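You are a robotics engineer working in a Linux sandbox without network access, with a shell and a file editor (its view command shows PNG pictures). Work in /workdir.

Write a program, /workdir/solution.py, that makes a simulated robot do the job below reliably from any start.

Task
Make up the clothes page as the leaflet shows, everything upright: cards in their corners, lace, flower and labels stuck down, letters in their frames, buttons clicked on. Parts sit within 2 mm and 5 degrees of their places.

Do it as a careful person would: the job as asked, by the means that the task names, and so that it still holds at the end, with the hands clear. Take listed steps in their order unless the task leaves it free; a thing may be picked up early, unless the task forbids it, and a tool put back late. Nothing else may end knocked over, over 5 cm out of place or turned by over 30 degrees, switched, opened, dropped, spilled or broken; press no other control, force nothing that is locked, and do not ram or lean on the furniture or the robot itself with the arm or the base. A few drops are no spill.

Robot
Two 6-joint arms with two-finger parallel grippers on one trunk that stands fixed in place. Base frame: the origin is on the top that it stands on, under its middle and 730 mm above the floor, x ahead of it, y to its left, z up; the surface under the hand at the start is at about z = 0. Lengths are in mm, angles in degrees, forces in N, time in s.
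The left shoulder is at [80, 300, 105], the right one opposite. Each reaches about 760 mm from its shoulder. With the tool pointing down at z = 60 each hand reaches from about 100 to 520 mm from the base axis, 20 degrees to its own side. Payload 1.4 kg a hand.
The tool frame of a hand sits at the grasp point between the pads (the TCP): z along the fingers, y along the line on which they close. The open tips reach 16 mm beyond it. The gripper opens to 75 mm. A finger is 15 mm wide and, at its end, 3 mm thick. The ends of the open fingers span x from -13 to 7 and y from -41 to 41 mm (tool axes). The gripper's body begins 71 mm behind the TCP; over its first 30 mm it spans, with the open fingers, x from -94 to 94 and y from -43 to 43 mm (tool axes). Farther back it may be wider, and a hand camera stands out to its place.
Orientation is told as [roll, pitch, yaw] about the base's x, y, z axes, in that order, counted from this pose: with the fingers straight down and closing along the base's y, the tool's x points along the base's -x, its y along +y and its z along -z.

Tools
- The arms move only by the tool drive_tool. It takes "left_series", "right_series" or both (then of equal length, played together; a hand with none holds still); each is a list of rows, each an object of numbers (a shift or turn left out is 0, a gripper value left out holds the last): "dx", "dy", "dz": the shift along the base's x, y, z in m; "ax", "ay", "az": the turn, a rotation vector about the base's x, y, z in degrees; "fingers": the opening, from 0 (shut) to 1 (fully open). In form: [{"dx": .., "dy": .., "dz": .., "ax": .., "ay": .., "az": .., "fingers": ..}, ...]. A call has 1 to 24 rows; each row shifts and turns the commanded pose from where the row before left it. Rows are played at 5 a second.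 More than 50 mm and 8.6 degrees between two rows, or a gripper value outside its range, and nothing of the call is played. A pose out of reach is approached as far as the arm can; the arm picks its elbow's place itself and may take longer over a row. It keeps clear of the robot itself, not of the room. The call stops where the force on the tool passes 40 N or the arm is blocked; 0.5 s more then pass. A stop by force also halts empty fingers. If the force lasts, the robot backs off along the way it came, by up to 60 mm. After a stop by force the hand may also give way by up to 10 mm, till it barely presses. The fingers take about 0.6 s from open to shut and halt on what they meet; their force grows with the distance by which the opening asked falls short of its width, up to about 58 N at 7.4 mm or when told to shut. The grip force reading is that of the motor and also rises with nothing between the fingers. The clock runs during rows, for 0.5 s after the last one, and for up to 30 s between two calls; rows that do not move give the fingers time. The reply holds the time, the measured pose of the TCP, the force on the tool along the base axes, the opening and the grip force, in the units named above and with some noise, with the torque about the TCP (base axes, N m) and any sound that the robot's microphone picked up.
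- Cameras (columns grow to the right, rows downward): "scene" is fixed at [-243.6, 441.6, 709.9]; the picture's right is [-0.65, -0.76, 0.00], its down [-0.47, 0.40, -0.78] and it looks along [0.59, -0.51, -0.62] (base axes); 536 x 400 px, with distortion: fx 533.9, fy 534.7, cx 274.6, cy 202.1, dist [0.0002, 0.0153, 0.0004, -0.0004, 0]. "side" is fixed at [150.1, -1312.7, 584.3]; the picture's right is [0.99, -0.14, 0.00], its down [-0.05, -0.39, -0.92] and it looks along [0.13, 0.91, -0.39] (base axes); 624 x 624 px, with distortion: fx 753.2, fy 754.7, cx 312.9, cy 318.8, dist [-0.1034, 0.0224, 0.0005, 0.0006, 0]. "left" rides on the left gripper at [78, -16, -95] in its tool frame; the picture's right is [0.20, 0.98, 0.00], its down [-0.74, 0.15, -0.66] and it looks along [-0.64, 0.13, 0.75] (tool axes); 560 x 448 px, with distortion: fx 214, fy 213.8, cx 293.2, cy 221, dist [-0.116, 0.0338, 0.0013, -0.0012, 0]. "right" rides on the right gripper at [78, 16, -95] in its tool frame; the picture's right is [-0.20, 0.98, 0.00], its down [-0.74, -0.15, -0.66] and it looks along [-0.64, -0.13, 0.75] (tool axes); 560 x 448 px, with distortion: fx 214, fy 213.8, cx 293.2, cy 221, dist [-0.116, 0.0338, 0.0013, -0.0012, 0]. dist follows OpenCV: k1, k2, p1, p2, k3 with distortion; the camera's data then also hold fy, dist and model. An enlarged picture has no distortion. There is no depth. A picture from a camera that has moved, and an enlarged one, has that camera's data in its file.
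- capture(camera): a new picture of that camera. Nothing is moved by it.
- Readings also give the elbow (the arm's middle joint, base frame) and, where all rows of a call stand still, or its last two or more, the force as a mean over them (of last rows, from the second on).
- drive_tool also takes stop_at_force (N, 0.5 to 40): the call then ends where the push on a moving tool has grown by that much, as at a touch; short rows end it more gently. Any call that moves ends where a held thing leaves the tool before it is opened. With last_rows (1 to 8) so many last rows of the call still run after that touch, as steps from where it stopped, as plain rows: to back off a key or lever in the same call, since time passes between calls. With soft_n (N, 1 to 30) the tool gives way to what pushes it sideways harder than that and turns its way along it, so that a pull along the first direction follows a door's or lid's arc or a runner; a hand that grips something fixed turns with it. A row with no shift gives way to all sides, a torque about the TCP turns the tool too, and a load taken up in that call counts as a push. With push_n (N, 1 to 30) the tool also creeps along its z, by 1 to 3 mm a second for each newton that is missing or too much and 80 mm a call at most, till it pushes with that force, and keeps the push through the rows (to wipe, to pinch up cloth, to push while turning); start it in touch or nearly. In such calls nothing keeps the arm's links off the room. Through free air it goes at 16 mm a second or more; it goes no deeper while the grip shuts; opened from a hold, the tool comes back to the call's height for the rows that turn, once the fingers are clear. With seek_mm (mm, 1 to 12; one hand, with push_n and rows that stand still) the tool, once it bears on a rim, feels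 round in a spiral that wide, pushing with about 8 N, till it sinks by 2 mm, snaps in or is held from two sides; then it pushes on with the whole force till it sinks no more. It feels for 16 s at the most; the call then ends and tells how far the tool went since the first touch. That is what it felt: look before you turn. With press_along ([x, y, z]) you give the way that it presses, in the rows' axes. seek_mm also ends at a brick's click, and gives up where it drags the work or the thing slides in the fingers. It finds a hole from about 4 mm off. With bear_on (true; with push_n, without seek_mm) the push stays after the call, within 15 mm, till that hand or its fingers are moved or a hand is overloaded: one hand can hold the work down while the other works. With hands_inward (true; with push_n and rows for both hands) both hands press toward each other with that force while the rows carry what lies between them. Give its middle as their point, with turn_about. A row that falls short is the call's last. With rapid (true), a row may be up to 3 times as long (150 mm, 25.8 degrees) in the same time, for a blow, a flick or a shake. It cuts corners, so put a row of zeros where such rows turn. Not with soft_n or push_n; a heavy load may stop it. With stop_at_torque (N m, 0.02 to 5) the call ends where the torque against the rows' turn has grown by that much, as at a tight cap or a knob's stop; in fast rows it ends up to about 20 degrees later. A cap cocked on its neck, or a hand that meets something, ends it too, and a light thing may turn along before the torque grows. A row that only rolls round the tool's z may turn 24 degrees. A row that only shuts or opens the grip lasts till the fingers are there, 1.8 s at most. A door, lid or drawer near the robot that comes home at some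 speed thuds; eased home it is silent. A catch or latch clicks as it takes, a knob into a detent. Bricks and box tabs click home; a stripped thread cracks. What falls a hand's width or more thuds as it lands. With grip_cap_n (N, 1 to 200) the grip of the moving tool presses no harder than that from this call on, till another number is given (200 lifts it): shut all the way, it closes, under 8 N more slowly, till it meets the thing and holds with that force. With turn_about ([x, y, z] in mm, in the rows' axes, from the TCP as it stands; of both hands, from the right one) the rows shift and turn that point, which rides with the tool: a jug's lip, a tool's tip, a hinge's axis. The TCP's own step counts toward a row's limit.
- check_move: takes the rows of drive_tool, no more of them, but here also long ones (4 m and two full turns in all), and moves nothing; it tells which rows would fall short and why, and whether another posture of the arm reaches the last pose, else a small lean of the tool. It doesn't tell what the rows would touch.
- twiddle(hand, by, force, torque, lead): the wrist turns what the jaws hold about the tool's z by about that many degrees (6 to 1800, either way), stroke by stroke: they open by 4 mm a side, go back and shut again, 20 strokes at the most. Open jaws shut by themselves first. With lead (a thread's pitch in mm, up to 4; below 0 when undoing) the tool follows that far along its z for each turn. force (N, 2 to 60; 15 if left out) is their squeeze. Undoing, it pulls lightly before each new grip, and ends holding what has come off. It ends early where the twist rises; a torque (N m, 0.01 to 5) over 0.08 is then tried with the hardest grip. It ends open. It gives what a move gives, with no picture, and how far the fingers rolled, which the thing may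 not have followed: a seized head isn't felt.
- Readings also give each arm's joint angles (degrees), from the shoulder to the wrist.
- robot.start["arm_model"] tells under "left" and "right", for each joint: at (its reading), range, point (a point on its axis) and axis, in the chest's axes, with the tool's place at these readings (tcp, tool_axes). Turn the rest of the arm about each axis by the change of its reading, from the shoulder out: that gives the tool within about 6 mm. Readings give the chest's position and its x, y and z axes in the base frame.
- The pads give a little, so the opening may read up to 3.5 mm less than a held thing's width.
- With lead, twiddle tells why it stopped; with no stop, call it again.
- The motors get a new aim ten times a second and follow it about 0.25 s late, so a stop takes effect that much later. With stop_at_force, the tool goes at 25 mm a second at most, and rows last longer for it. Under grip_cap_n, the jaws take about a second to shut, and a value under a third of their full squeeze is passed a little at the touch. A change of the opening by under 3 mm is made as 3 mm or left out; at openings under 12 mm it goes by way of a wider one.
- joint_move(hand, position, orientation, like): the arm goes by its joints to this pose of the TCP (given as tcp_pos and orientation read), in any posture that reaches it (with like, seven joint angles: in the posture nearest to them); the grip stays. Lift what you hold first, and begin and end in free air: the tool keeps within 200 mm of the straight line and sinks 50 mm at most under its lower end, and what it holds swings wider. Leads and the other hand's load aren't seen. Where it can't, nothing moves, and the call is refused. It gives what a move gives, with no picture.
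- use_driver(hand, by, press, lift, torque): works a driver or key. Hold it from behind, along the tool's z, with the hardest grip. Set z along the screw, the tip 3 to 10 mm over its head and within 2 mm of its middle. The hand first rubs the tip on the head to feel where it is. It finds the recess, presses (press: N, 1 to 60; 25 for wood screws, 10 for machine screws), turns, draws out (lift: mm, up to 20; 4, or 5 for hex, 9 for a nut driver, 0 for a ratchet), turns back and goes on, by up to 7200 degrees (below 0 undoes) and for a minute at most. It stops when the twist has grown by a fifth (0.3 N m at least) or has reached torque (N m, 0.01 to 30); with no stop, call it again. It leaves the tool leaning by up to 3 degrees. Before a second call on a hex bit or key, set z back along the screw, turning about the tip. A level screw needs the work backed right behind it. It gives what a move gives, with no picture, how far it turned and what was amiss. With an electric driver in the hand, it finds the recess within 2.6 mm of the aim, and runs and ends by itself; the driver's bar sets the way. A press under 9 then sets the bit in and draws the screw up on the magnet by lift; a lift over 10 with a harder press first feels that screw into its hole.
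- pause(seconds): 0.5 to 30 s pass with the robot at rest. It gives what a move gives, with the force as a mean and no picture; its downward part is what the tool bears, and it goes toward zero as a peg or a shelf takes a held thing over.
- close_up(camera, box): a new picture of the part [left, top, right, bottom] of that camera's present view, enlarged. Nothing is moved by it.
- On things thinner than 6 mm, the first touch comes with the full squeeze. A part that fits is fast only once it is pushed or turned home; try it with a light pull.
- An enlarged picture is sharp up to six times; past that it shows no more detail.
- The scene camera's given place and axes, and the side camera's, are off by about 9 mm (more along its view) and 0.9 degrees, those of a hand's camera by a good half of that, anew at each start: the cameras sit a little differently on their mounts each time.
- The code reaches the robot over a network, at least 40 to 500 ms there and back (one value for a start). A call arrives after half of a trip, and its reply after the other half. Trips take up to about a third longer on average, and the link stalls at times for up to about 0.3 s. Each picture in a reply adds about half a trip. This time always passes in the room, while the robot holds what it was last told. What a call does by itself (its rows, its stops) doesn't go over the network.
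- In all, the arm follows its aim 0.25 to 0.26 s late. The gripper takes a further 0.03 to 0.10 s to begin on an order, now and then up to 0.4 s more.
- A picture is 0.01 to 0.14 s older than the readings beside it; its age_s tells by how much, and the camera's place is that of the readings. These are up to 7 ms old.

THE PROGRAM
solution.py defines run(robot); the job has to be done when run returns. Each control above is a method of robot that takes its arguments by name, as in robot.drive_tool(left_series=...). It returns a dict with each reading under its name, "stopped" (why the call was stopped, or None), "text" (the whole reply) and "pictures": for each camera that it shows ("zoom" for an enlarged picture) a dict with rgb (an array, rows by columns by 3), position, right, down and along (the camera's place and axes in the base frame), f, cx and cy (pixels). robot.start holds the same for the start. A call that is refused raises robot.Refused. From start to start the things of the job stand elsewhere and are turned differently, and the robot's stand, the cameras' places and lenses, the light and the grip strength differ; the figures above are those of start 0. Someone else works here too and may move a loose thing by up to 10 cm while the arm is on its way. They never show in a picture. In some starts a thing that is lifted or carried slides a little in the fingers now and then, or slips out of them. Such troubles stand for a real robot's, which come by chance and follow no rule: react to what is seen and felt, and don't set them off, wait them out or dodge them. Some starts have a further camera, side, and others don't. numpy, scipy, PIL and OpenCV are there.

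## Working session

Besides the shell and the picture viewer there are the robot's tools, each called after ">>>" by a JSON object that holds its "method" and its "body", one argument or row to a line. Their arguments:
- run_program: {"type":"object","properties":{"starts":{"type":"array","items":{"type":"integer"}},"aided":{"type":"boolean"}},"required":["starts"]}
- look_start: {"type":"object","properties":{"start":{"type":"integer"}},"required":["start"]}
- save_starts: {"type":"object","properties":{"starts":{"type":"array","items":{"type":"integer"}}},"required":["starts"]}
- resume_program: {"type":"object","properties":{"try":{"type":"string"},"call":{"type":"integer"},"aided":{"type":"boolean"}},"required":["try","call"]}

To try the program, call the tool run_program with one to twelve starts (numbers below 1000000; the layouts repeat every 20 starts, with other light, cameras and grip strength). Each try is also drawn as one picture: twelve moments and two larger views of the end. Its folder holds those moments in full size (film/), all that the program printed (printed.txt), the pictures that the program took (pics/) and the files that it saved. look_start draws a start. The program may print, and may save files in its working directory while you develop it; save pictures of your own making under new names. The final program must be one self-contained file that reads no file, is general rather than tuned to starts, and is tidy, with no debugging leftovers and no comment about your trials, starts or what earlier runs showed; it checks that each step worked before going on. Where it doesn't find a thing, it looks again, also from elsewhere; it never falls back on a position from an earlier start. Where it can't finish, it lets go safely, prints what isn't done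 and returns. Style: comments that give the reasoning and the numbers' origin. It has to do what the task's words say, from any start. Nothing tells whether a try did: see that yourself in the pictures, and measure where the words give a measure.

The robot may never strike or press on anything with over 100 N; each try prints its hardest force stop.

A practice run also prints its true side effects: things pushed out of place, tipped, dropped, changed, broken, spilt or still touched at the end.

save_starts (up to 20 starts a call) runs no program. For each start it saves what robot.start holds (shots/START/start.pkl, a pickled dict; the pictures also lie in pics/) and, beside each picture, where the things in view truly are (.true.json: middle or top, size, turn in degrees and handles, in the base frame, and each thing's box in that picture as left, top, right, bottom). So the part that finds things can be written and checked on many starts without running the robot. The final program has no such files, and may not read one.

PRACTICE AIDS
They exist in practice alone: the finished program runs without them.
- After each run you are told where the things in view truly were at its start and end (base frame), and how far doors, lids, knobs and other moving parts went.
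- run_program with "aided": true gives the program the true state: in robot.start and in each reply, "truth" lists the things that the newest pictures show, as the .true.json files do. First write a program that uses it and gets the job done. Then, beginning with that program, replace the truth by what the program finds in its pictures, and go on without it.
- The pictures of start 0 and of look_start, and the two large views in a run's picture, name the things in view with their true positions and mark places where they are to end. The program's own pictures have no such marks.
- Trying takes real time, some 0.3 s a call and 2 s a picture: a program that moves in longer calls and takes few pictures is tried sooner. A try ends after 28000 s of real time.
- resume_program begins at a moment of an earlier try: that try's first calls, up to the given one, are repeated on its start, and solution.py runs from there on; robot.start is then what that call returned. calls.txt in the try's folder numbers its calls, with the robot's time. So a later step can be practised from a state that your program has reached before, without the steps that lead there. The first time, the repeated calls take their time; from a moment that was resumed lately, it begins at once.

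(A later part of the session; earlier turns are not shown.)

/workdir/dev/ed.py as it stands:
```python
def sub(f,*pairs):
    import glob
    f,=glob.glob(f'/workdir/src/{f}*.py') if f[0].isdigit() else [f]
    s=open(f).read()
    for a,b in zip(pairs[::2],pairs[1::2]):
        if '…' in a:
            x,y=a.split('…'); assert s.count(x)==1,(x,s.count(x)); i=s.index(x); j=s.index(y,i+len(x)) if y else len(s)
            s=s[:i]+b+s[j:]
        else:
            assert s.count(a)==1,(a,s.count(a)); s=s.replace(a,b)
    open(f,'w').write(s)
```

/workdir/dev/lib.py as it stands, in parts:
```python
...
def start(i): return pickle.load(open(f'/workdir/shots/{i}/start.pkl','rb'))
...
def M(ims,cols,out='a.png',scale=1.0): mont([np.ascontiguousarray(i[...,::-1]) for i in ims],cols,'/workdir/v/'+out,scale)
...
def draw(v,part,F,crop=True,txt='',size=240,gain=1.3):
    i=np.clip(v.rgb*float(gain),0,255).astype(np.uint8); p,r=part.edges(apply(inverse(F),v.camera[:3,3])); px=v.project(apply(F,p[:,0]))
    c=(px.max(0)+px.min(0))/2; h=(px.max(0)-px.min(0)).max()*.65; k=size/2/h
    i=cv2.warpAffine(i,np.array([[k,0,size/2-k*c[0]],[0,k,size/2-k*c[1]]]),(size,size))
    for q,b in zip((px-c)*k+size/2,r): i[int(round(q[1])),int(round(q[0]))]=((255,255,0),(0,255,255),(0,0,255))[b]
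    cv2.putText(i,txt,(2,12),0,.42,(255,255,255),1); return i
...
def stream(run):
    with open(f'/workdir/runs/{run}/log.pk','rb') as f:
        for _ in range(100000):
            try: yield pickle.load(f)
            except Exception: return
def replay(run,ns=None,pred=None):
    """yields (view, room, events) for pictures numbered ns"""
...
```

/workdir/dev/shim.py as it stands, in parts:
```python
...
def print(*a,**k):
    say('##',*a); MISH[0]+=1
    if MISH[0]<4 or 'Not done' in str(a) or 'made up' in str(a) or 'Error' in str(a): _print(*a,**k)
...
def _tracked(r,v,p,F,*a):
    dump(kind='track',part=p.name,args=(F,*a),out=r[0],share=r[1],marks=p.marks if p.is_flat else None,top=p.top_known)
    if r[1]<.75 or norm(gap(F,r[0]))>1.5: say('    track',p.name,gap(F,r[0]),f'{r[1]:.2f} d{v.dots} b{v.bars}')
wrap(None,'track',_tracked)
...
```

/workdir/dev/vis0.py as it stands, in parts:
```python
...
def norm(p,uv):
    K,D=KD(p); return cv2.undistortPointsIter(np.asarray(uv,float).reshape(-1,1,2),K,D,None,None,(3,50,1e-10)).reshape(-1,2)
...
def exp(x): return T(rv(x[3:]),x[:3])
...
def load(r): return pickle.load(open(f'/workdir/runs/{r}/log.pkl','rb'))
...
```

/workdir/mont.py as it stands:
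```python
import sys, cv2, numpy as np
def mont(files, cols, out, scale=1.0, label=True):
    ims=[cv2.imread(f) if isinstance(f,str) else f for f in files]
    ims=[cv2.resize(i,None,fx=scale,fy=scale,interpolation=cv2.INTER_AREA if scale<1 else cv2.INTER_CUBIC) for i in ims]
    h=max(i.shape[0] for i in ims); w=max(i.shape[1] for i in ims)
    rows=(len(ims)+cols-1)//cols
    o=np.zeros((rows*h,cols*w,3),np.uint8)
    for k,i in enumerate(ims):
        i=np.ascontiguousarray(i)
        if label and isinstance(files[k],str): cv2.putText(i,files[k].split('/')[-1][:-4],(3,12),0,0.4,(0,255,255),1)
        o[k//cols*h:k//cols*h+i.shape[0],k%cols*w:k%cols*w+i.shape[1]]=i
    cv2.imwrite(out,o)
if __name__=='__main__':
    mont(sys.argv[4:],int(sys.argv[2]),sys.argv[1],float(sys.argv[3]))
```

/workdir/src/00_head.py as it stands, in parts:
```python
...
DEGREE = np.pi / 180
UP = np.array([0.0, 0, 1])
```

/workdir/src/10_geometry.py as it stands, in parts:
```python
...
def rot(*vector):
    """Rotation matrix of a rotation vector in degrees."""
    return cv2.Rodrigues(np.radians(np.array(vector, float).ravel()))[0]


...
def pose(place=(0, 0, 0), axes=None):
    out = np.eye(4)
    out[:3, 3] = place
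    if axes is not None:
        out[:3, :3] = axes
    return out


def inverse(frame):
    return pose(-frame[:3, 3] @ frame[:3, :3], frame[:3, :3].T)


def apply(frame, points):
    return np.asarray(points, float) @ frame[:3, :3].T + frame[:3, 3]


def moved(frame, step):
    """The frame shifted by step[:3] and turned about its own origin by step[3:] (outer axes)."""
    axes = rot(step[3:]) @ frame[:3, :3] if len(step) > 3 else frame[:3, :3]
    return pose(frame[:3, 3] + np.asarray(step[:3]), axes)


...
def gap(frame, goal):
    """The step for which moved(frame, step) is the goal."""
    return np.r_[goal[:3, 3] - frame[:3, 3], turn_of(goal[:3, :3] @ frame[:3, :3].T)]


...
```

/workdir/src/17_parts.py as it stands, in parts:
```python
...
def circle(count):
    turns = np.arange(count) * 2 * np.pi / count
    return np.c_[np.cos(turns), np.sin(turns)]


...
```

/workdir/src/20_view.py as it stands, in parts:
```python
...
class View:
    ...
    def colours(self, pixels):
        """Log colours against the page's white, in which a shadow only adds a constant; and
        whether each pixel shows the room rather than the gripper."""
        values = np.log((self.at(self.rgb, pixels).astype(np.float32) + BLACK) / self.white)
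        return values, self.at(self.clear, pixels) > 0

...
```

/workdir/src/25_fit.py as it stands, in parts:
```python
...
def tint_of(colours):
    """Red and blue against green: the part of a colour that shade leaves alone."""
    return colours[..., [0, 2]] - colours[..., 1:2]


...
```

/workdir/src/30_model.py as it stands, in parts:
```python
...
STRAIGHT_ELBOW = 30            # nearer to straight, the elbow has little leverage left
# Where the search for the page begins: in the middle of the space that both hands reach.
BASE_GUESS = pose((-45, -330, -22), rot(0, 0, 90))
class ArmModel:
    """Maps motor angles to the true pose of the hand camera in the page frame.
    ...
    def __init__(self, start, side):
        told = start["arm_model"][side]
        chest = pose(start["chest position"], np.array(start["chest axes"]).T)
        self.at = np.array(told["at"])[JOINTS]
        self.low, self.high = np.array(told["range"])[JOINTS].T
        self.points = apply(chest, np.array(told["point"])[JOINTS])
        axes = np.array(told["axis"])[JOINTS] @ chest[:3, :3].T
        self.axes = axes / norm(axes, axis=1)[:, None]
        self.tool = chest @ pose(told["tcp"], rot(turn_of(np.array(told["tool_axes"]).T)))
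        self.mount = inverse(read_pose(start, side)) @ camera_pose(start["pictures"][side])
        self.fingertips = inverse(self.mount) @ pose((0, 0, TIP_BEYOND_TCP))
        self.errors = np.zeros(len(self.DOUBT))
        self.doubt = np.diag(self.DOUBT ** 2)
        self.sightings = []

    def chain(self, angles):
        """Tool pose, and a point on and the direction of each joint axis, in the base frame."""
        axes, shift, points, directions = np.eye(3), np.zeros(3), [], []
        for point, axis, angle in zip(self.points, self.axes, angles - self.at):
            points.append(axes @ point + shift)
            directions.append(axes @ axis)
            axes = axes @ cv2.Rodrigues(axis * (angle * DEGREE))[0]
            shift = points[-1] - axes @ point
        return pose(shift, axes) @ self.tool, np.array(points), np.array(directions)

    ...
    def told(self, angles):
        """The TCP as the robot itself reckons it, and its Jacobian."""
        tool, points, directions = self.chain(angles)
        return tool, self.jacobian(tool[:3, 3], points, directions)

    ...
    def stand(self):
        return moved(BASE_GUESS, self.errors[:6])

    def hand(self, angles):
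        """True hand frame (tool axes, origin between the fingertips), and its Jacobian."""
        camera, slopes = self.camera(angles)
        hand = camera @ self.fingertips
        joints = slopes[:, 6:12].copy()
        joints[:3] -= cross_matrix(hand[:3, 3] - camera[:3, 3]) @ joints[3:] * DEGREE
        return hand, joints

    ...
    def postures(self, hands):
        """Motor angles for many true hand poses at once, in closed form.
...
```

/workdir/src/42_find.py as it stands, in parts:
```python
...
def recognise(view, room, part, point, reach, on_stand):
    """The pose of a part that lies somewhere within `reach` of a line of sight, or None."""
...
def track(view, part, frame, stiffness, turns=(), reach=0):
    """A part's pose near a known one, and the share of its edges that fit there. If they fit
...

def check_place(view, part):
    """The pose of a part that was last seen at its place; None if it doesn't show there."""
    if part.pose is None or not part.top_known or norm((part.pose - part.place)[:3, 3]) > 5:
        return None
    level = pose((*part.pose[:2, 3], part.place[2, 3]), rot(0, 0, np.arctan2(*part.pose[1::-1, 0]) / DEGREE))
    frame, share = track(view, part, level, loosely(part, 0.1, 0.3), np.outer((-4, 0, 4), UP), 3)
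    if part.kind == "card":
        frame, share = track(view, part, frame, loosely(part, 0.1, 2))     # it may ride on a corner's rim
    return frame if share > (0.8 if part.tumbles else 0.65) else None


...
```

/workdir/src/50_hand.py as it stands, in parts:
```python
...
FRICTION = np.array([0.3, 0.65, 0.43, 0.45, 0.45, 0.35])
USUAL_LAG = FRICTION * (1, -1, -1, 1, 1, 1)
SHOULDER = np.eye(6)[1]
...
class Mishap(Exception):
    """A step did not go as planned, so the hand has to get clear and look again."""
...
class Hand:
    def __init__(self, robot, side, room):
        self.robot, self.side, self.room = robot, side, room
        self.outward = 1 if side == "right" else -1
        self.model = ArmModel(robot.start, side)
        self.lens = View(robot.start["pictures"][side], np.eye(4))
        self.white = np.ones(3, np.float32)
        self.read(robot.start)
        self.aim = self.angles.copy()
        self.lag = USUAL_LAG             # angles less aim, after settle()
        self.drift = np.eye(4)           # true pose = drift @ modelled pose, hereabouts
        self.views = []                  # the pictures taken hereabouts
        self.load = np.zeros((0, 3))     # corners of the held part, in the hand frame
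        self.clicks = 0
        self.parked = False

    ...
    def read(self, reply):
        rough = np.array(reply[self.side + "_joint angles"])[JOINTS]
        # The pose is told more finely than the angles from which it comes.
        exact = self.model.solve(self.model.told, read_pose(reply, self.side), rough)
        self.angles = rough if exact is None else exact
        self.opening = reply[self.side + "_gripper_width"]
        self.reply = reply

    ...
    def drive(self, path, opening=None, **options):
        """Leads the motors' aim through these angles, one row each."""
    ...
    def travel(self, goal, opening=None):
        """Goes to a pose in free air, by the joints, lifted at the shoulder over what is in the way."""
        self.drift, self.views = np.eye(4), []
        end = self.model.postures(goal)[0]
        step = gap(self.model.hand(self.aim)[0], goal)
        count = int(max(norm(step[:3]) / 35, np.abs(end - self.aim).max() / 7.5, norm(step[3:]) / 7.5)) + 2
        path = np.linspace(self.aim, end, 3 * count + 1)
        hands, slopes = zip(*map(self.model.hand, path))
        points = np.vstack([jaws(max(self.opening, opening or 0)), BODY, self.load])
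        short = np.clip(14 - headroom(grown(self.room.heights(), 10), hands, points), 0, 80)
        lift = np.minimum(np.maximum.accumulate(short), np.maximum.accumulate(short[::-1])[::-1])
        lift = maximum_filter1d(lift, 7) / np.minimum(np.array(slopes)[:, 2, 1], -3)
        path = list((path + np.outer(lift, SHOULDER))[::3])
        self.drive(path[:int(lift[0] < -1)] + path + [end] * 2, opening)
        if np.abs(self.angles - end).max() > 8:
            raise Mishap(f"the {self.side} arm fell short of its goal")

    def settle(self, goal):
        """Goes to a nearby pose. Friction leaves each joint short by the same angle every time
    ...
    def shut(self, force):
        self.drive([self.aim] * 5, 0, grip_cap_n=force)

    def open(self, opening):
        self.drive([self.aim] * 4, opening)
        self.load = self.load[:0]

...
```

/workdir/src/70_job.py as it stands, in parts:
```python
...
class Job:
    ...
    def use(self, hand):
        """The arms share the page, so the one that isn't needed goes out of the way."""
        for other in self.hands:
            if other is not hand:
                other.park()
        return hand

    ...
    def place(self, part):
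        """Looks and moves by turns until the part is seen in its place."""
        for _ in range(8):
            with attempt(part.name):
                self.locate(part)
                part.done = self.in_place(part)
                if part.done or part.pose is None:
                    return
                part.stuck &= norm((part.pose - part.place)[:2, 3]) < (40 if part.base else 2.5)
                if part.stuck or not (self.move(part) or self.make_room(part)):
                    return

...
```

```bash
cd /workdir && cat > dev/z.py <<'E'
exec(open('/workdir/dev/lib.py').read())
np.set_printoptions(precision=1)
run=sys.argv[1]; rs=[range(int(a),int(b)+1) for a,b in zip(sys.argv[2::2],sys.argv[3::2])]
S=pickle.load(open(f'runs/{run}/start.pkl','rb')); Mo={k:ArmModel(S,k) for k in('left','right')}
f=lambda a:' '.join(f'{x:.1f}' for x in a)
for e in stream(run):
    if e['n']>rs[-1][-1]: break
    on=any(e['n'] in r for r in rs)
    if e['kind']=='pic':
        m=Mo[e['side']]; m.errors=e['errors']; m.fingertips=e['tips']
        if on: H=m.hand(e['q'])[0]; print(e['n'],'pic model',f(H[:3,3]),'drift',f(gap(H,e['drift']@H)),'d',e['view']['dots'],'b',e['view']['bars'])
    if on and e['kind']=='aim': print(e['n'],'mv  model',f(Mo[e['side']].hand(e['q'])[0][:3,3]),'q-aim',f(e['q']-e['aim']),'q',e['q'].round().astype(int))
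    if on and e['kind']=='track': print('      tr',f(e['out'][:3,3]),f"{e['share']:.2f}")
E
python dev/z.py 013_start26 107 119; python dev/z.py 013_start22 198 209; python dev/z.py 013_start20 281 288
```

```text
107 mv  model 379.4 -126.0 122.5 q-aim 0.7 0.0 -0.6 1.0 -0.3 -0.1 q [-43 -17 110  72  92  -2]
108 mv  model -220.9 144.3 30.1 q-aim -0.2 -0.9 1.3 -0.7 -0.0 -0.2 q [19 49 48 78 90 18]
109 pic model -221.1 144.1 29.8 drift -1.1 -2.2 -1.6 -0.3 -0.0 0.0 d 0 b 47
110 pic model -221.1 144.1 29.8 drift -1.8 -2.2 -1.4 -0.2 0.0 0.0 d 0 b 19
111 mv  model -208.7 117.3 35.9 q-aim -0.3 1.5 -1.4 1.0 0.2 0.3 q [ 28  35  69  69  86 -63]
112 mv  model -205.9 117.2 18.0 q-aim 0.2 -0.5 -0.9 0.6 0.3 0.5 q [ 28  34  75  64  86 -63]
113 pic model -206.1 116.9 17.9 drift 0.1 -0.8 0.1 -0.0 -0.0 -0.2 d 0 b 29
      tr -205.6 116.5 5.5 0.81
114 mv  model -207.4 117.4 4.5 q-aim 0.2 -0.9 -0.1 0.0 0.6 0.4 q [ 28  34  78  60  86 -63]
115 mv  model -208.2 116.0 0.1 q-aim 0.0 -0.3 -0.1 0.3 0.2 0.1 q [ 28  35  78  61  86 -63]
116 pic model -208.2 116.0 0.1 drift 0.3 -0.6 0.3 0.0 -0.1 -0.2 d 0 b 10
      tr -205.6 116.2 5.5 0.89
117 mv  model -209.8 113.9 31.2 q-aim 0.0 0.8 0.9 -0.4 0.1 0.0 q [ 28  34  71  68  86 -63]
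118 mv  model -59.5 24.0 36.9 q-aim 0.0 -0.7 1.2 -0.5 -0.2 -0.3 q [ 51  38  63  69  87 -40]
119 pic model -59.6 24.0 37.0 drift -0.5 0.1 0.1 -0.0 0.1 -0.1 d 143 b 33
      tr -57.8 24.8 42.1 0.85
198 pic model -220.6 44.3 26.2 drift 1.0 -0.7 0.1 -0.1 -0.1 -0.1 d 0 b 0
199 mv  model -205.3 15.8 36.2 q-aim 0.2 0.9 -0.4 0.2 0.2 0.9 q [ 28  19  94  72  92 -64]
200 mv  model -205.3 14.9 17.3 q-aim 0.5 -0.4 -0.4 0.3 0.4 0.5 q [ 28  19  98  67  92 -64]
201 pic model -205.3 14.9 17.3 drift 0.3 0.1 0.5 0.1 0.0 -0.2 d 0 b 44
      tr -204.8 16.1 5.4 0.86
202 mv  model -207.0 14.7 3.0 q-aim 0.6 -0.4 -0.3 0.3 0.5 0.9 q [ 28  20 100  65  92 -64]
203 mv  model -206.8 16.2 4.4 q-aim 0.6 -0.6 -0.2 0.2 0.7 0.8 q [ 28  20 100  64  93 -64]
204 mv  model -205.8 16.6 3.1 q-aim 0.6 -0.2 -0.6 0.3 0.7 1.0 q [ 28  21 100  65  92 -64]
205 mv  model -206.1 16.6 0.9 q-aim 0.4 -0.1 -0.3 -0.1 0.3 0.7 q [ 28  21 100  64  92 -64]
206 pic model -206.1 16.6 0.9 drift -0.2 0.1 0.4 0.0 0.0 -0.1 d 0 b 12
      tr -205.3 16.9 5.3 0.92
207 mv  model -205.6 15.4 33.6 q-aim 0.2 0.8 0.8 -0.7 0.0 0.0 q [ 28  19  94  72  92 -64]
208 mv  model -56.3 -56.7 34.6 q-aim 0.4 -0.2 0.6 -0.6 -0.3 0.0 q [ 53  27  83  74  92 -40]
209 pic model -56.4 -56.6 34.6 drift -1.0 1.0 0.1 -0.0 -0.0 0.1 d 66 b 18
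      tr -56.3 -55.3 38.4 0.90
281 mv  model 257.6 -0.8 18.3 q-aim 0.6 -0.6 -0.5 0.3 0.7 0.8 q [ -4   9 110  57  92  -4]
282 pic model 257.5 -0.8 18.3 drift -1.2 0.1 0.5 0.0 0.1 0.1 d 0 b 75
      tr 258.1 0.9 5.9 0.92
283 mv  model 259.0 -0.9 3.9 q-aim 0.8 -0.6 -0.6 0.5 0.9 0.8 q [ -5  10 112  54  92  -4]
284 mv  model 258.3 -1.3 1.6 q-aim 0.5 -0.4 -0.3 0.1 0.3 0.6 q [ -5  10 112  54  91  -5]
285 pic model 258.3 -1.3 1.6 drift -1.0 0.2 0.5 0.0 0.1 0.1 d 0 b 21
      tr 257.1 1.0 5.9 1.00
286 mv  model 256.8 -3.5 36.8 q-aim 0.3 0.7 0.4 0.1 0.1 0.2 q [ -5   9 106  62  91  -4]
287 mv  model 21.1 -41.8 42.9 q-aim 0.2 -0.7 0.5 0.0 -0.2 -0.1 q [39 15 97 64 91 39]
288 pic model 21.1 -41.8 42.9 drift 0.1 0.1 0.2 0.1 0.0 -0.2 d 68 b 44
      tr 21.1 -39.4 46.5 0.98
```

```bash
cd /workdir; python dev/z.py 013_start25 278 290 | grep mv;  python dev/z.py 013_start25 311 319 | grep mv; echo; python dev/z.py 013_start26 440 466 | grep mv; cat > /tmp/o.py <<'E'
exec(open('/workdir/dev/lib.py').read())
import matplotlib; matplotlib.use('Agg')
E
python -c "import matplotlib" 2>&1 | tail -1
```

```text
278 mv  model -308.0 -81.2 39.7 q-aim 0.4 0.4 0.3 0.1 0.1 0.4 q [  9 -15 128  67  82 -87]
279 mv  model 30.7 25.2 46.9 q-aim 0.0 0.5 -2.1 1.4 -0.4 -0.2 q [ 51  50  42  81  85 -45]
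281 mv  model 29.4 28.5 10.1 q-aim 0.5 0.5 -1.2 0.7 0.6 0.7 q [ 50  49  52  72  85 -45]
283 mv  model 29.8 29.4 13.0 q-aim 0.5 0.1 -1.7 1.1 0.7 0.7 q [ 50  47  54  70  85 -45]
285 mv  model 30.4 29.0 12.5 q-aim 0.5 -0.1 -1.5 1.0 0.8 0.8 q [ 51  47  55  70  85 -45]
287 mv  model 31.2 28.0 10.3 q-aim 0.4 -0.0 -1.3 0.7 0.5 0.7 q [ 51  47  55  69  85 -45]
289 mv  model 31.1 27.9 11.2 q-aim 0.4 -0.0 -1.5 1.0 0.4 0.6 q [ 51  47  55  70  85 -45]
311 mv  model -304.8 -82.1 16.0 q-aim 1.5 -0.6 -0.5 0.3 0.8 1.6 q [ 10 -15 133  60  82 -86]
313 mv  model -304.7 -81.5 4.5 q-aim 1.5 -0.7 -0.4 0.0 0.7 1.5 q [ 10 -14 135  57  82 -86]
314 mv  model -305.3 -82.8 4.1 q-aim 1.4 -0.5 -0.4 0.3 0.6 1.6 q [ 10 -14 135  58  82 -86]
315 mv  model -304.9 -81.6 4.6 q-aim 1.3 -0.3 -0.6 0.3 0.5 1.3 q [ 10 -13 135  58  82 -86]
316 mv  model -304.8 -82.1 4.5 q-aim 1.2 -0.3 -0.6 0.4 0.2 1.4 q [ 10 -14 135  58  82 -86]
317 mv  model -305.2 -81.3 4.6 q-aim 1.4 -0.4 -0.5 0.1 0.5 1.7 q [ 10 -14 135  58  82 -86]
318 mv  model -305.1 -82.5 4.7 q-aim 1.5 -0.3 -0.7 0.4 0.5 1.6 q [ 10 -14 135  58  82 -86]
319 mv  model -305.2 -82.5 4.0 q-aim 1.4 -0.3 -0.5 0.2 0.4 1.5 q [ 10 -14 135  58  82 -86]

440 mv  model 457.2 113.3 -18.1 q-aim 0.6 -0.7 0.0 0.2 0.4 0.7 q [-28  43  69  62  84 -51]
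442 mv  model 454.1 112.0 13.9 q-aim 0.3 0.3 1.3 -0.7 -0.0 0.1 q [-28  42  63  69  84 -51]
443 mv  model -75.9 81.4 45.0 q-aim -0.1 0.5 -2.0 1.1 -0.2 -0.1 q [ 42  51  40  82  83 -50]
445 mv  model -74.5 82.7 13.8 q-aim 0.3 1.2 -3.1 1.9 0.4 0.6 q [ 42  51  46  76  83 -50]
447 mv  model -75.3 83.8 7.8 q-aim 0.5 1.1 -2.4 1.3 0.5 0.6 q [ 42  49  51  72  84 -50]
449 mv  model -75.3 85.5 12.5 q-aim 0.4 0.7 -2.6 1.4 0.6 0.6 q [ 42  49  50  73  84 -50]
451 mv  model -76.1 83.7 11.4 q-aim 0.4 0.6 -2.4 1.4 0.4 0.6 q [ 42  49  51  72  83 -50]
453 mv  model -75.7 82.6 10.1 q-aim 0.6 0.4 -1.7 1.0 0.7 0.7 q [ 42  49  52  72  84 -50]
455 mv  model -76.2 83.0 11.8 q-aim 0.5 0.4 -2.2 1.2 0.3 0.8 q [ 42  49  51  72  83 -50]
457 mv  model -74.9 84.2 10.0 q-aim 0.5 0.3 -1.6 0.9 0.6 0.5 q [ 42  49  51  72  84 -50]
459 mv  model -75.9 82.6 10.9 q-aim 0.6 0.5 -2.2 1.2 0.4 0.7 q [ 42  49  51  72  83 -50]
461 mv  model -76.4 84.2 12.2 q-aim 0.6 0.4 -2.4 1.2 0.8 0.8 q [ 42  49  51  72  84 -50]
463 mv  model -77.1 84.8 12.0 q-aim 0.6 0.8 -2.9 1.5 0.5 0.7 q [ 42  49  50  72  83 -50]
465 mv  model -80.0 85.3 32.5 q-aim 0.2 0.7 -2.1 0.9 0.0 0.1 q [ 42  51  41  79  83 -50]
466 mv  model 454.0 117.1 16.8 q-aim 0.7 0.4 -0.6 -0.1 0.4 0.8 q [-28  42  61  69  84 -50]
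ModuleNotFoundError: No module named 'matplotlib'
```

```bash
cd /workdir && cat > dev/settles.py <<'E'
exec(open('/workdir/dev/lib.py').read())
def moves(run):
    S=pickle.load(open(f'/workdir/runs/{run}/start.pkl','rb')); Mo={k:ArmModel(S,k) for k in('left','right')}; out=[]
    T={int(l.split()[0]):float(l.split()[1]) for l in open(f'/workdir/runs/{run}/calls.txt') if l[0].isdigit()}
    L={int(l.split()[0]):l.split()[1] for l in open(f'/workdir/runs/{run}/log.txt') if len(l.split())>1 and l.split()[1] in('shut','lower','press')}
    for e in stream(run):
        if e['kind']=='move': r=e['reply']
        if e['kind']=='aim': out.append(dict(e,m=Mo[e['side']],r=r,dt=T[e['n']]-T.get(e['n']-1,0),what=L.get(e['n'])))
    return out
def plot(xs,ys,lim,w=560,h=170,txt=''):
    i=np.full((h,w,3),255,np.uint8); X=lambda x:int((x-min(xs))/(np.ptp(xs)+1e-9)*(w-10))+5
    for g in range(-int(lim),int(lim)+1): cv2.line(i,(0,int(h/2-g/lim*h/2)),(w,int(h/2-g/lim*h/2)),(220,220,220) if g else (0,0,0))
    for x,y in zip(xs,ys):
        for v,c in zip(y,((255,0,0),(0,160,0),(0,0,255))): cv2.circle(i,(X(x),int(h/2-np.clip(v/lim,-1,1)*h/2)),2,c,-1)
    cv2.putText(i,txt+f' {min(xs):.0f}..{max(xs):.0f}',(2,12),0,.45,(0,0,0),1); return i
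E
cat > /tmp/o.py <<'E'
exec(open('/workdir/dev/settles.py').read())
ims=[]
for s in (20,22,25,26):
    Mv=moves(f'013_start{s}')
    for side in ('left','right'):
        E=[a for a,b in zip(Mv,Mv[1:]) if a['side']==side and b['what'] in('shut','lower')]
        ims.append(plot([e['n'] for e in E],[gap(e['m'].told(e['aim'])[0],e['m'].told(e['q']-USUAL_LAG)[0])[:3] for e in E],6,txt=f'{s} {side}'))
M(ims,2)
E
python /tmp/o.py
```

```text
(no output)
```

View /workdir/v/a.png

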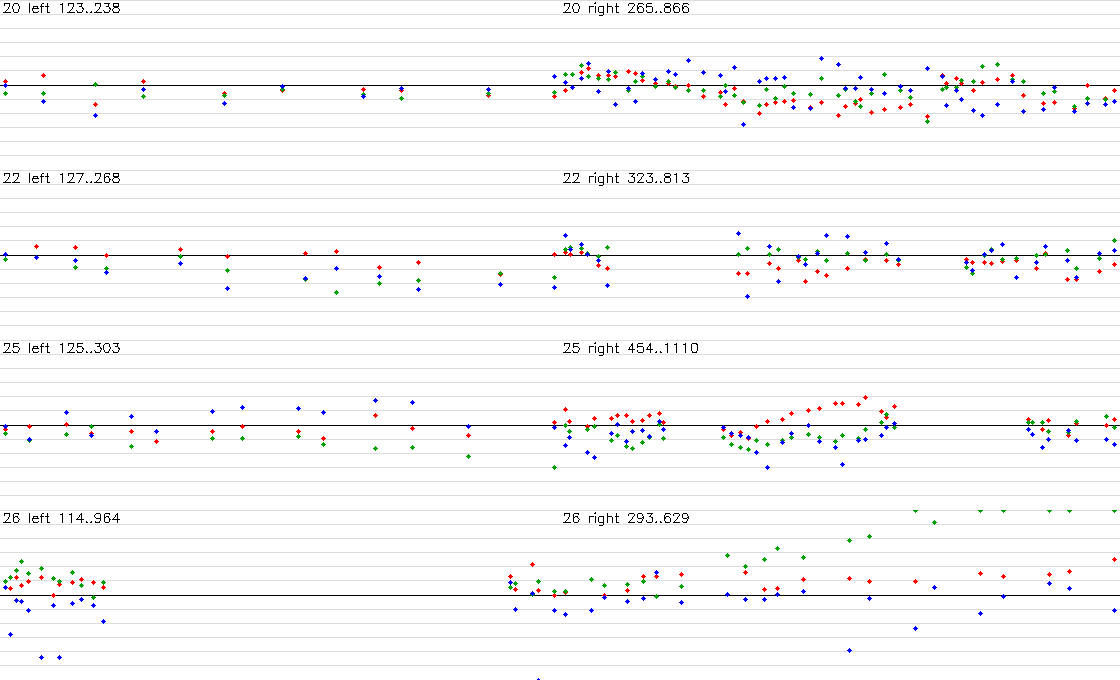

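```bash
cd /workdir && cat > /tmp/e.py <<'E'
exec(open('/workdir/dev/ed.py').read())
sub('30','''# Where the search for the page begins''','''SQUARE = np.array([0, 0, 90, 90, 90, 0.0])      # upper arm upright, forearm level, fingers down
# Balls round the camera, the gripper's body and the wrist (tool frame; radius last), which the
# robot keeps off the shoulder's column. Measured with check_move, to about 12 mm.
BULK = np.array([(80, 18, -96, 67), (-36, 0, -57, 111), (-45, 0, -144, 82)])
# Where the search for the page begins''',
'''        self.sightings = []
''','''        self.sightings = []

        # Shoulder, elbow and wrist pitch turn in one upright plane, and the last two axes meet
        # in a point of it. There a link is a complex number (up + i * out) that a joint turns.
        tool, points, directions = self.chain(SQUARE)
        wrist = np.r_[points[5, :2], points[4, 2]]
        self.links = np.diff([*points[:4], wrist], axis=0) @ (1j, 0, 1)
        self.senses = np.sign(directions[range(6), [2, 1, 1, 1, 0, 2]])
        self.tool_in_wrist = moved(tool, -wrist)
        self.balls = apply(self.tool_in_wrist, BULK[:, :3] * (1, 1 if side == "right" else -1, 1))
''',
'''        """Motor angles for many true hand poses at once, in closed form.…''','''        """Motor angles for many true hand poses at once, in closed form."""
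        hand_in_wrist = self.tool_in_wrist @ self.mount @ moved(np.eye(4), self.errors[14:]) @ self.fingertips
        wrists = inverse(self.stand()) @ np.reshape(hands, (-1, 4, 4)) @ inverse(hand_in_wrist)
        centre = wrists[:, :3, 3] - self.points[0]
        swing = np.arctan2(centre[:, 1], centre[:, 0])
        in_plane = Rotation.from_rotvec(-swing[:, None] * UP).as_matrix() @ wrists[:, :3, :3]
        pitch, lean, roll = Rotation.from_matrix(in_plane).as_euler("YXZ").T
        first, upper, fore, last = self.links
        span = centre[:, 2] + 1j * norm(centre[:, :2], axis=1) - first - last * np.exp(1j * pitch)
        cosine = (abs(span) ** 2 - abs(upper) ** 2 - abs(fore) ** 2) / (2 * abs(upper * fore))
        elbow = np.arccos(np.clip(cosine, -1, 1)) - np.angle(fore / upper)
        shoulder = np.angle(span / (upper + fore * np.exp(1j * elbow)))
        turns = np.degrees(np.c_[swing, shoulder, elbow, pitch - shoulder - elbow, lean, roll])
        return SQUARE + turns * self.senses - self.errors[6:12]

    def shoulder_room(self, angles):
        """For many postures, how much nearer to its own shoulder the robot would let the hand come."""
        turns = np.radians((angles - SQUARE) * self.senses)
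        pitches = np.cumsum(turns[:, 1:4], axis=1)
        wrist = np.exp(1j * pitches) @ self.links[1:]
        axes = Rotation.from_euler("YXZ", np.c_[pitches[:, 2], turns[:, 4:]]).as_matrix()
        x, y, z = (axes @ self.balls.T).transpose(1, 2, 0)
        return (norm([x + wrist.imag, y, np.maximum(z + wrist.real - 15, 0)], axis=0).T - BULK[:, 3]).min(axis=1)

    def spare(self, hands):
        """Degrees left to the nearest joint limit; the stretched elbow and the shoulder's column count too."""
        angles = self.postures(hands)
        # Both the readings and the true angles have to stay within the limits.
        spares = []
        for reading in (angles, angles + self.errors[6:12]):
            spares += [*(reading - self.low).T, *(self.high - reading).T, self.shoulder_room(reading) / 4]
        return np.min(spares + [angles[:, 2] - STRAIGHT_ELBOW, 110 - abs(angles[:, 0])], axis=0)
''')
sub('50','''        self.aim = self.angles.copy()
        self.lag = USUAL_LAG             # angles less aim, after settle()
''','''        self.aim = self.angles.copy()    # where the motors are told to be
''',
'USUAL_LAG = FRICTION * (1, -1, -1, 1, 1, 1)','LAG = FRICTION * (1, -1, -1, 1, 1, 1)      # angles less aim, after settle()',
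'''            if self.reply["stopped"]:…        self.aim = np.array(path[-1])''','''            trouble = self.reply["stopped"] or next((key for key in self.reply if "out of reach" in key), None)
            if trouble:
                # Either ends the call, with the motors' aim set to where they are.
                self.aim = self.angles.copy()
                raise Mishap(trouble)
''',
'''        path = list((path + np.outer(lift, SHOULDER))[::3])
''','''        path += np.outer(lift, SHOULDER)
        # A degree less at the elbow takes the hand some 4 mm farther from the arm's own shoulder.
        path[1:, 2] -= maximum_filter1d(np.maximum(15 - self.model.shoulder_room(path[1:]), 0), 7) / 3.5
        path = list(path[::3])
''',
'''> 8:
            raise''','''> 8:
            self.aim = self.angles.copy()
            raise''',
'''        self.drive([angles - self.lag + back…    def settle_within''','''        self.drive([angles - LAG + back * share for share in (1, 1, 0.7, 0.45, 0.25, 0.1, 0, 0, 0)])
        # Rows are steps, whose small errors add up; most of a miss is put down to that.
        self.aim += 0.6 * np.clip(self.angles - angles, -1.5, 1.5)

''',
'''        self.lag = USUAL_LAG
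''','''            if miss[2] < -5:
                break      # it stands on something
''',
'''        self.drive([self.aim] * 5, 0, grip_cap_n=force)''','''        """The jolt of the jaws frees the stuck joints, so the motors are first told to stay where they are."""
        self.drive([self.angles] * 5, 0, grip_cap_n=force)''')
sub('70','''                if part.done or part.pose is None:
''','''                if part.done:
                    part.pose = seated(part)
                if part.done or part.pose is None:
''')
sub('42','''def check_place(view, part):''','''def seated(part):
    """A part's pose, made level at the height of its place."""
    return pose((*part.pose[:2, 3], part.place[2, 3]), rot(0, 0, np.arctan2(*part.pose[1::-1, 0]) / DEGREE))


def check_place(view, part):''','''    level = pose((*part.pose…    frame, share = track(view, part, level''','','track(view, part, level,','track(view, part, seated(part),')
E
python /tmp/e.py; cat > /tmp/t.py <<'E'
exec(open('/workdir/dev/lib.py').read())
for s in (22,24,25,36):
    S=pickle.load(open(f'runs/013_start{s}/start.pkl','rb')); Mo={k:ArmModel(S,k) for k in('left','right')}; out=[]
    for e in stream(f'013_start{s}'):
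        if e['kind']=='pic': Mo[e['side']].errors=e['errors']
        if e['kind']=='move' and any('out of reach' in k and 'body' in v for k,v in e['reply'].items()):
            m=Mo[e['side']]; out.append(tuple(m.shoulder_room(np.array([e['q'],e['q']+m.errors[6:12]])).round().tolist())); q=e['q']
    print(s,list(dict.fromkeys(out)),abs(m.postures(m.hand(q)[0])[0]-q).max())
E
python /tmp/t.py
```

```text
22 [(-11.0, -18.0), (-13.0, -14.0)] 0.05365320669763207
24 [(-5.0, -7.0)] 0.14633753777572167
25 [(-3.0, 18.0), (-3.0, 6.0), (-6.0, 15.0)] 0.0482807419437421
36 [(51.0, 59.0), (50.0, 58.0), (43.0, 50.0)] 0.5018795240799179
```

```bash
cd /workdir && ./lg 013_start25 418 436 ; echo; ./lg 013_start25 484 522 "lower|shut"; echo; ./lg 013_start22 295 303;  ./lg 013_start22 0 680 | grep "id letter L" | cut -c1-100; echo; ./lg 013_start24 561 611
```

```text
 418 ## lace: the left hand does not get to its place
 421 id lace [-307.1 -85.4 5] 8 -> [-306.7 -92.1 5 0 0 -0.1] True d0 b21
 421 MOVE lace left tilt 10 10 idx 1 3 9 0 slack 6.0 6.0 final
 424 track lace [1 -0.1 0 0 0 0] 0.45 d0 b49
 426 ## lace: it is not where it was seen
 429 id lace [-306.7 -92.1 5] 8 -> [-306.4 -91.8 5 0 0 0.1] True d0 b15
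 429 MOVE lace left tilt 10 10 idx 1 3 9 0 slack 6.0 6.0 final
 432 track lace [-0.9 0.4 0 0 0 -0.5] 0.36 d0 b52
 434 ## lace: it is not where it was seen

 486 watch [8.1 -2.2 35.5 0.3 -0.9 -0.9] dots 37
 488 watch [-3 -0.3 16.2 0.5 0.8 0.2] dots 15
 490 watch [0 -0.1 3.2 0.1 0 -0.1] dots 10
 492 press 3 F [-1.52, -0.96, 3.9] at [-73.4 80.1 6.3]
 493 press -2 F [-0.86, -0.76, -0.09] at [-74.5 80.5 6.9]
 494 watch [-0.4 0.2 0.1 -0.4 0.5 0.3] dots 11
 500 id letter C [-75.5 80.7 6] 8 -> [-75.1 80.2 6 0 0 0.2] True d9 b0
 500 PLACED letter C [-0.1 0.2 0 0 0 0.2] t 834.6
 505 id letter L [323 150.7 2] 8 -> [323.1 150.7 2 -0.1 0 -4] True d0 b0
 505 MOVE letter L right tilt 20 20 idx 0 1 4 1 slack 6.0 6.0 final
 514 watch [5.5 -5 37.7 -0.2 -0.7 0.2] dots 39
 520 ## letter L: it sits so in the fingers that they would touch down first

 295 id black label [174.9 0.8 6] 8 -> [175 0.8 6 0 0 0] True d0 b0
 298 id letter T [178.9 39.9 2] 8 -> [178.9 39.5 2 0 0.1 -23] True d0 b0
 298 MOVE letter T right tilt 0 0 idx 0 0 0 0 slack 6.0 6.0 [177.8 -44.8 2]
 301 track letter T [0.1 -0.1 0 0 0 -1.7] 0.06 d28 b73
 303 ## black label: it is not where it was seen
 113 id letter L [404 -42 0] 8 -> [404.9 -40.6 -13 71.7 65.5 65.4] False d0 b0
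 375 id letter L [404.9 -40.6 -13] 8 -> None False d0 b0
 377 id letter L [400.9 -40.6 0] 8 -> None False d0 b0
 378 id letter L [404.9 -40.6 -13] 50 -> None False d0 b0
 381 id letter L [402.4 -42.1 0] 8 -> [404.8 -40.6 -13 71.7 65.4 65.4] True d0 b0
 384 id letter L [404.8 -40.6 -13] 8 -> None True d0 b0
 386 id letter L [402.3 -39.1 0] 8 -> None True d0 b0
 387 id letter L [404.8 -40.6 -13] 50 -> None True d0 b0
 390 id letter L [401 -40.5 0] 8 -> [404.8 -40.6 -13 71.7 65.4 65.4] True d0 b0
 393 id letter L [404.8 -40.6 -13] 8 -> None True d0 b0
 395 id letter L [402.3 -40.6 0] 8 -> None True d0 b0
 396 id letter L [404.8 -40.6 -13] 50 -> None True d0 b0
 399 id letter L [401 -45 0] 8 -> [404.7 -40.4 -13 71.7 65.5 65.5] True d0 b0
 402 id letter L [404.7 -40.4 -13] 8 -> None True d0 b0
 404 id letter L [402.2 -40.4 0] 8 -> None True d0 b0
 405 id letter L [404.7 -40.4 -13] 50 -> None True d0 b0
 431 id letter L [405.4 -42.1 0] 8 -> [404.9 -40.6 -13 71.6 65.4 65.4] False d0 b0
 434 id letter L [404.9 -40.6 -13] 8 -> None False d0 b0
 436 id letter L [400.9 -40.6 0] 8 -> None False d0 b0
 437 id letter L [404.9 -40.6 -13] 50 -> None False d0 b0
 440 id letter L [404 -40.5 0] 8 -> [404.9 -40.6 -13 71.7 65.4 65.4] False d0 b0
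 443 id letter L [404.9 -40.6 -13] 8 -> None False d0 b0
 445 id letter L [400.9 -40.6 0] 8 -> None False d0 b0
 446 id letter L [404.9 -40.6 -13] 50 -> None False d0 b0
 662 id letter L [401 -40.5 0] 8 -> [404.7 -40.5 -13 71.7 65.4 65.5] True d0 b0
 665 id letter L [404.7 -40.5 -13] 8 -> None True d0 b0
 667 id letter L [400.7 -40.5 0] 8 -> None True d0 b0
 668 id letter L [404.7 -40.5 -13] 50 -> None True d0 b0
 671 id letter L [401 -45 0] 8 -> [404.7 -40.4 -13 71.6 65.5 65.5] True d0 b0
 674 id letter L [404.7 -40.4 -13] 8 -> None True d0 b0
 676 id letter L [402.2 -40.4 0] 8 -> None True d0 b0
 677 id letter L [404.7 -40.4 -13] 50 -> [404.8 -40.5 -13 71.7 65.4 65.4] True d0 b0

 561 id letter S [143.4 -52.3 -0.4] 8 -> [142.4 -51.9 2 0.1 -0.1 -68.1] True d0 b0
 561 MOVE letter S right tilt 0 0 idx 0 1 0 1 slack 6.0 6.0 final
 566 shut 17.2 28.2
 570 watch [6.7 -0.1 40.5 0.3 0 -1.1] dots 73
 572 watch [-2.4 -1.7 11.4 0.2 0 0.5] dots 21
 574 watch [-0.9 -0.1 6.2 0.5 0.3 0.1] dots 20
 576 watch [0.4 0.9 4.7 0.4 0.4 -0.1] dots 20
 578 watch [-0.8 0.3 4.7 0.3 0.2 0.1] dots 20
 579 lower 8.7 F [-2.0, -0.57, 2.54] at [75.2 79.4 4.5]
 580 press 3 F [-1.34, -0.45, 5.41] at [74.8 79.3 3.6]
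 581 press -2 F [-1.51, -0.62, 1.03] at [75.2 79.5 4.7]
 582 track letter S [1.4 -0.2 1.6 0 -2 0] 0.97 d19 b0
 582 watch [1 -0.7 1.7 -0.4 -2.1 0.1] dots 19
 584 watch [2.5 -3 12.1 -1 -2 0.1] dots 48
 586 watch [-0.2 -0.5 11.9 -0.1 -0.1 -0.1] dots 20
 588 watch [-0.4 0.6 5.4 0.4 0 0] dots 18
 589 lower 9.4 F [-0.95, -0.09, 4.57] at [75.2 79.8 4.3]
 590 press 3 F [-0.44, 0.28, 6.65] at [75 79.7 3.8]
 591 press -2 F [-1.01, -0.07, 1.48] at [75.4 80 4.5]
 592 watch [1.1 -0.2 1.7 -0.3 -0.4 0.4] dots 18
 594 watch [3.1 -2.9 13.4 -0.9 -0.6 0.3] dots 49
 596 watch [0.5 0.5 13.3 -0.1 0.3 -0.1] dots 20
 598 watch [-0.9 0.3 5.4 0.5 0.3 0.1] dots 18
 600 watch [-0.4 0.3 4.8 0.3 0.3 0.3] dots 19
 601 lower 8.8 F [-0.55, -0.15, 5.22] at [74.6 79.9 4.2]
 602 press 3 F [-1.31, -0.37, 6.28] at [74.5 79.8 3.5]
 603 press -2 F [-0.76, -0.03, 1.31] at [75 80.2 4.5]
 604 watch [1 -0.1 1.6 0 -0.2 0.2] dots 18
 609 lower 9.0 F [-1.1, 0.09, 3.63] at [143.1 -53 -0.5]
 611 ## letter S: it does not go in
```

```bash
cd /workdir && ./lg 013_start25 435 452 | cut -c1-120; ./show 013_start22 301 384 013_start25 421 424 437 013_start36 398 w=400
```

```text
 437 id lace [-306.4 -91.8 5] 8 -> [-306.8 -90.3 3.2 28.2 1.1 0] True d0 b16
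 437 FAILED lace [-335.8 -116.3 -3.8 28.2 1.1 0] t 134.0
 441 id grey label [259.8 0.7 6] 8 -> [260 0.9 6 0 0 -0.3] True d0 b0
 441 FAILED grey label [239 37.9 -2 0 0 -0.3] t 748.1
 444 id red label [345 0.9 6] 8 -> [345 0.8 6 0 0 0] True d0 b0
 444 FAILED red label [324 54.8 -2 0 0 0] t 750.8
 447 id black label [174.8 0.7 6] 8 -> [175.1 0.4 6 0 0 0] True d0 b0
 450 id letter T [177.9 31.5 2] 8 -> [178.2 30.9 2 0 0 -55.8] True d0 b0
 450 MOVE letter T right tilt 0 0 idx 0 1 0 0 slack 6.0 6.0 [149.8 -74.5 2]
```

View /workdir/v/a.png

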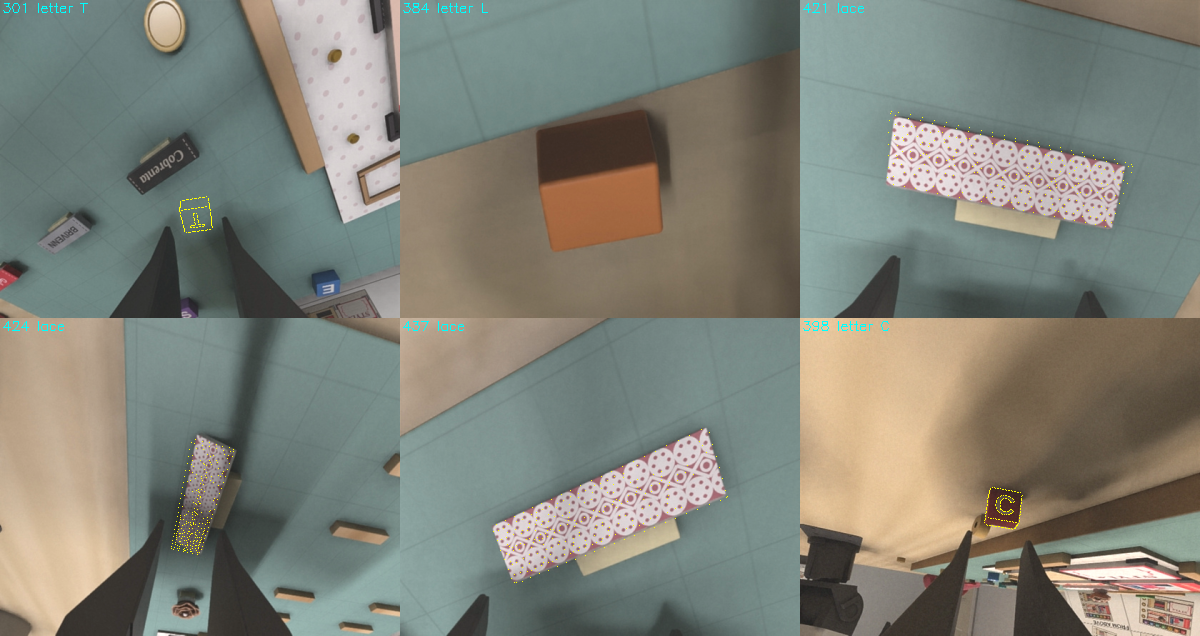

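View /workdir/start0/pics/000_side.png

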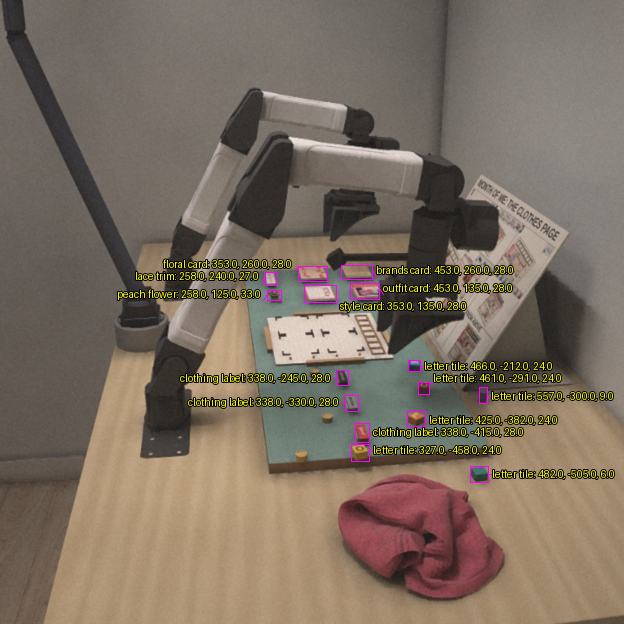

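```bash
cd /workdir && cat > dev/why.py <<'E'
exec(open('/workdir/dev/lib.py').read())
run=sys.argv[1]; ims=[]
_fs,_ss,_hc,_rl=fit_shape,search_shape,has_colour_of,read_letter
def fit_shape(v,p,F,*a):
    r=_fs(v,p,F,*a); print('   fit',r[0][:3,3].round(1),r[0][:3,2].round(1),f'{r[1]:.2f}'); ims.append(draw(v,p,r[0],txt=f'{r[1]:.2f}',size=200)); return r
def search_shape(*a):
    r=_ss(*a); print('  search',[round(float(x[0]),2) for x in r[:4]]); return r
def has_colour_of(*a):
    r=_hc(*a); print('  colour',r); return r
for v,room,ev in replay(run,[int(x) for x in sys.argv[2:]]):
    for e in ev:
        if e['kind']=='rec': print(v.n,e['part'],e['args']); F=recognise(v,room,v.part,*e['args']); print('  ->',None if F is None else F[:3,3])
M(ims[:18],6)
E
python dev/why.py 013_start22 384; python - <<'E'
exec(open('/workdir/dev/lib.py').read())
for e in stream('013_start36'):
    if e['kind']=='move' and 396<=e['n']<=401: print(e['n'],e['reply']['left_tcp_pos'],e['reply']['left_orientation'])
for v,room,ev in replay('013_start22',[384]):
    for px in ((290,190),(290,260)): c=v.colours(np.float32([[px[0]+i,px[1]+j] for i in range(9) for j in range(9)]))[0].mean(0); print(tint_of(c),c.mean())
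E
```

```text
384 letter L (array([404.79, -40.57, -13.  ]), 8, False)
  search [0.71, 0.69, 0.68, 0.64]
   fit [405.9 -40.9 -16.2] [0. 0. 1.] 0.66
   fit [407.5 -40.3 -18.3] [-0. -0.  1.] 0.76
   fit [405.8 -40.9 -16. ] [0. 0. 1.] 0.66
   fit [407.6 -40.2 -18.4] [ 0. -0.  1.] 0.75
   fit [404.9 -40.5 -13.1] [ 1.  -0.1 -0. ] 1.00
   fit [404.9 -40.5 -13. ] [ 1.  -0.1 -0. ] 1.00
   fit [404.9 -40.5 -13.1] [ 1.  -0.1 -0. ] 1.00
   fit [404.9 -40.5 -13.1] [ 1.  -0.1 -0. ] 1.00
  search [0.75, 0.74, 0.7, 0.69]
   fit [405.  -40.3 -11.9] [-0.6  0.   0.8] 0.93
   fit [405.2 -40.7 -12.6] [-0.5  0.1  0.9] 0.86
   fit [404.4 -40.6 -12.7] [ 0.3 -0.   0.9] 0.65
   fit [405.  -40.7 -12.1] [ 0.5 -0.   0.9] 0.76
   fit [407.7 -41.2 -12.2] [ 0.9 -0.1  0.5] 0.83
   fit [409.1 -40.1 -10.6] [ 0.9 -0.1  0.5] 0.78
   fit [405.9 -40.7 -12.5] [ 1.  -0.1  0.2] 0.81
   fit [405.5 -40.6 -12.6] [ 1.  -0.1  0.2] 0.79
  colour False
  -> None
396 [162.8, 61.8, 53.0] [-1.6, -37.4, -64.5]
397 [161.1, 59.3, 38.0] [-1.4, -38.2, -65.5]
399 [160.9, 62.1, 21.9] [-1.4, -38.4, -65.0]
400 [160.1, 61.4, 23.1] [-1.4, -38.6, -65.2]
401 [159.8, 63.0, 23.8] [-1.0, -38.6, -65.0]
[ 0.22 -0.19] -1.3636255
[ 0.4  -0.43] -0.65750235
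```

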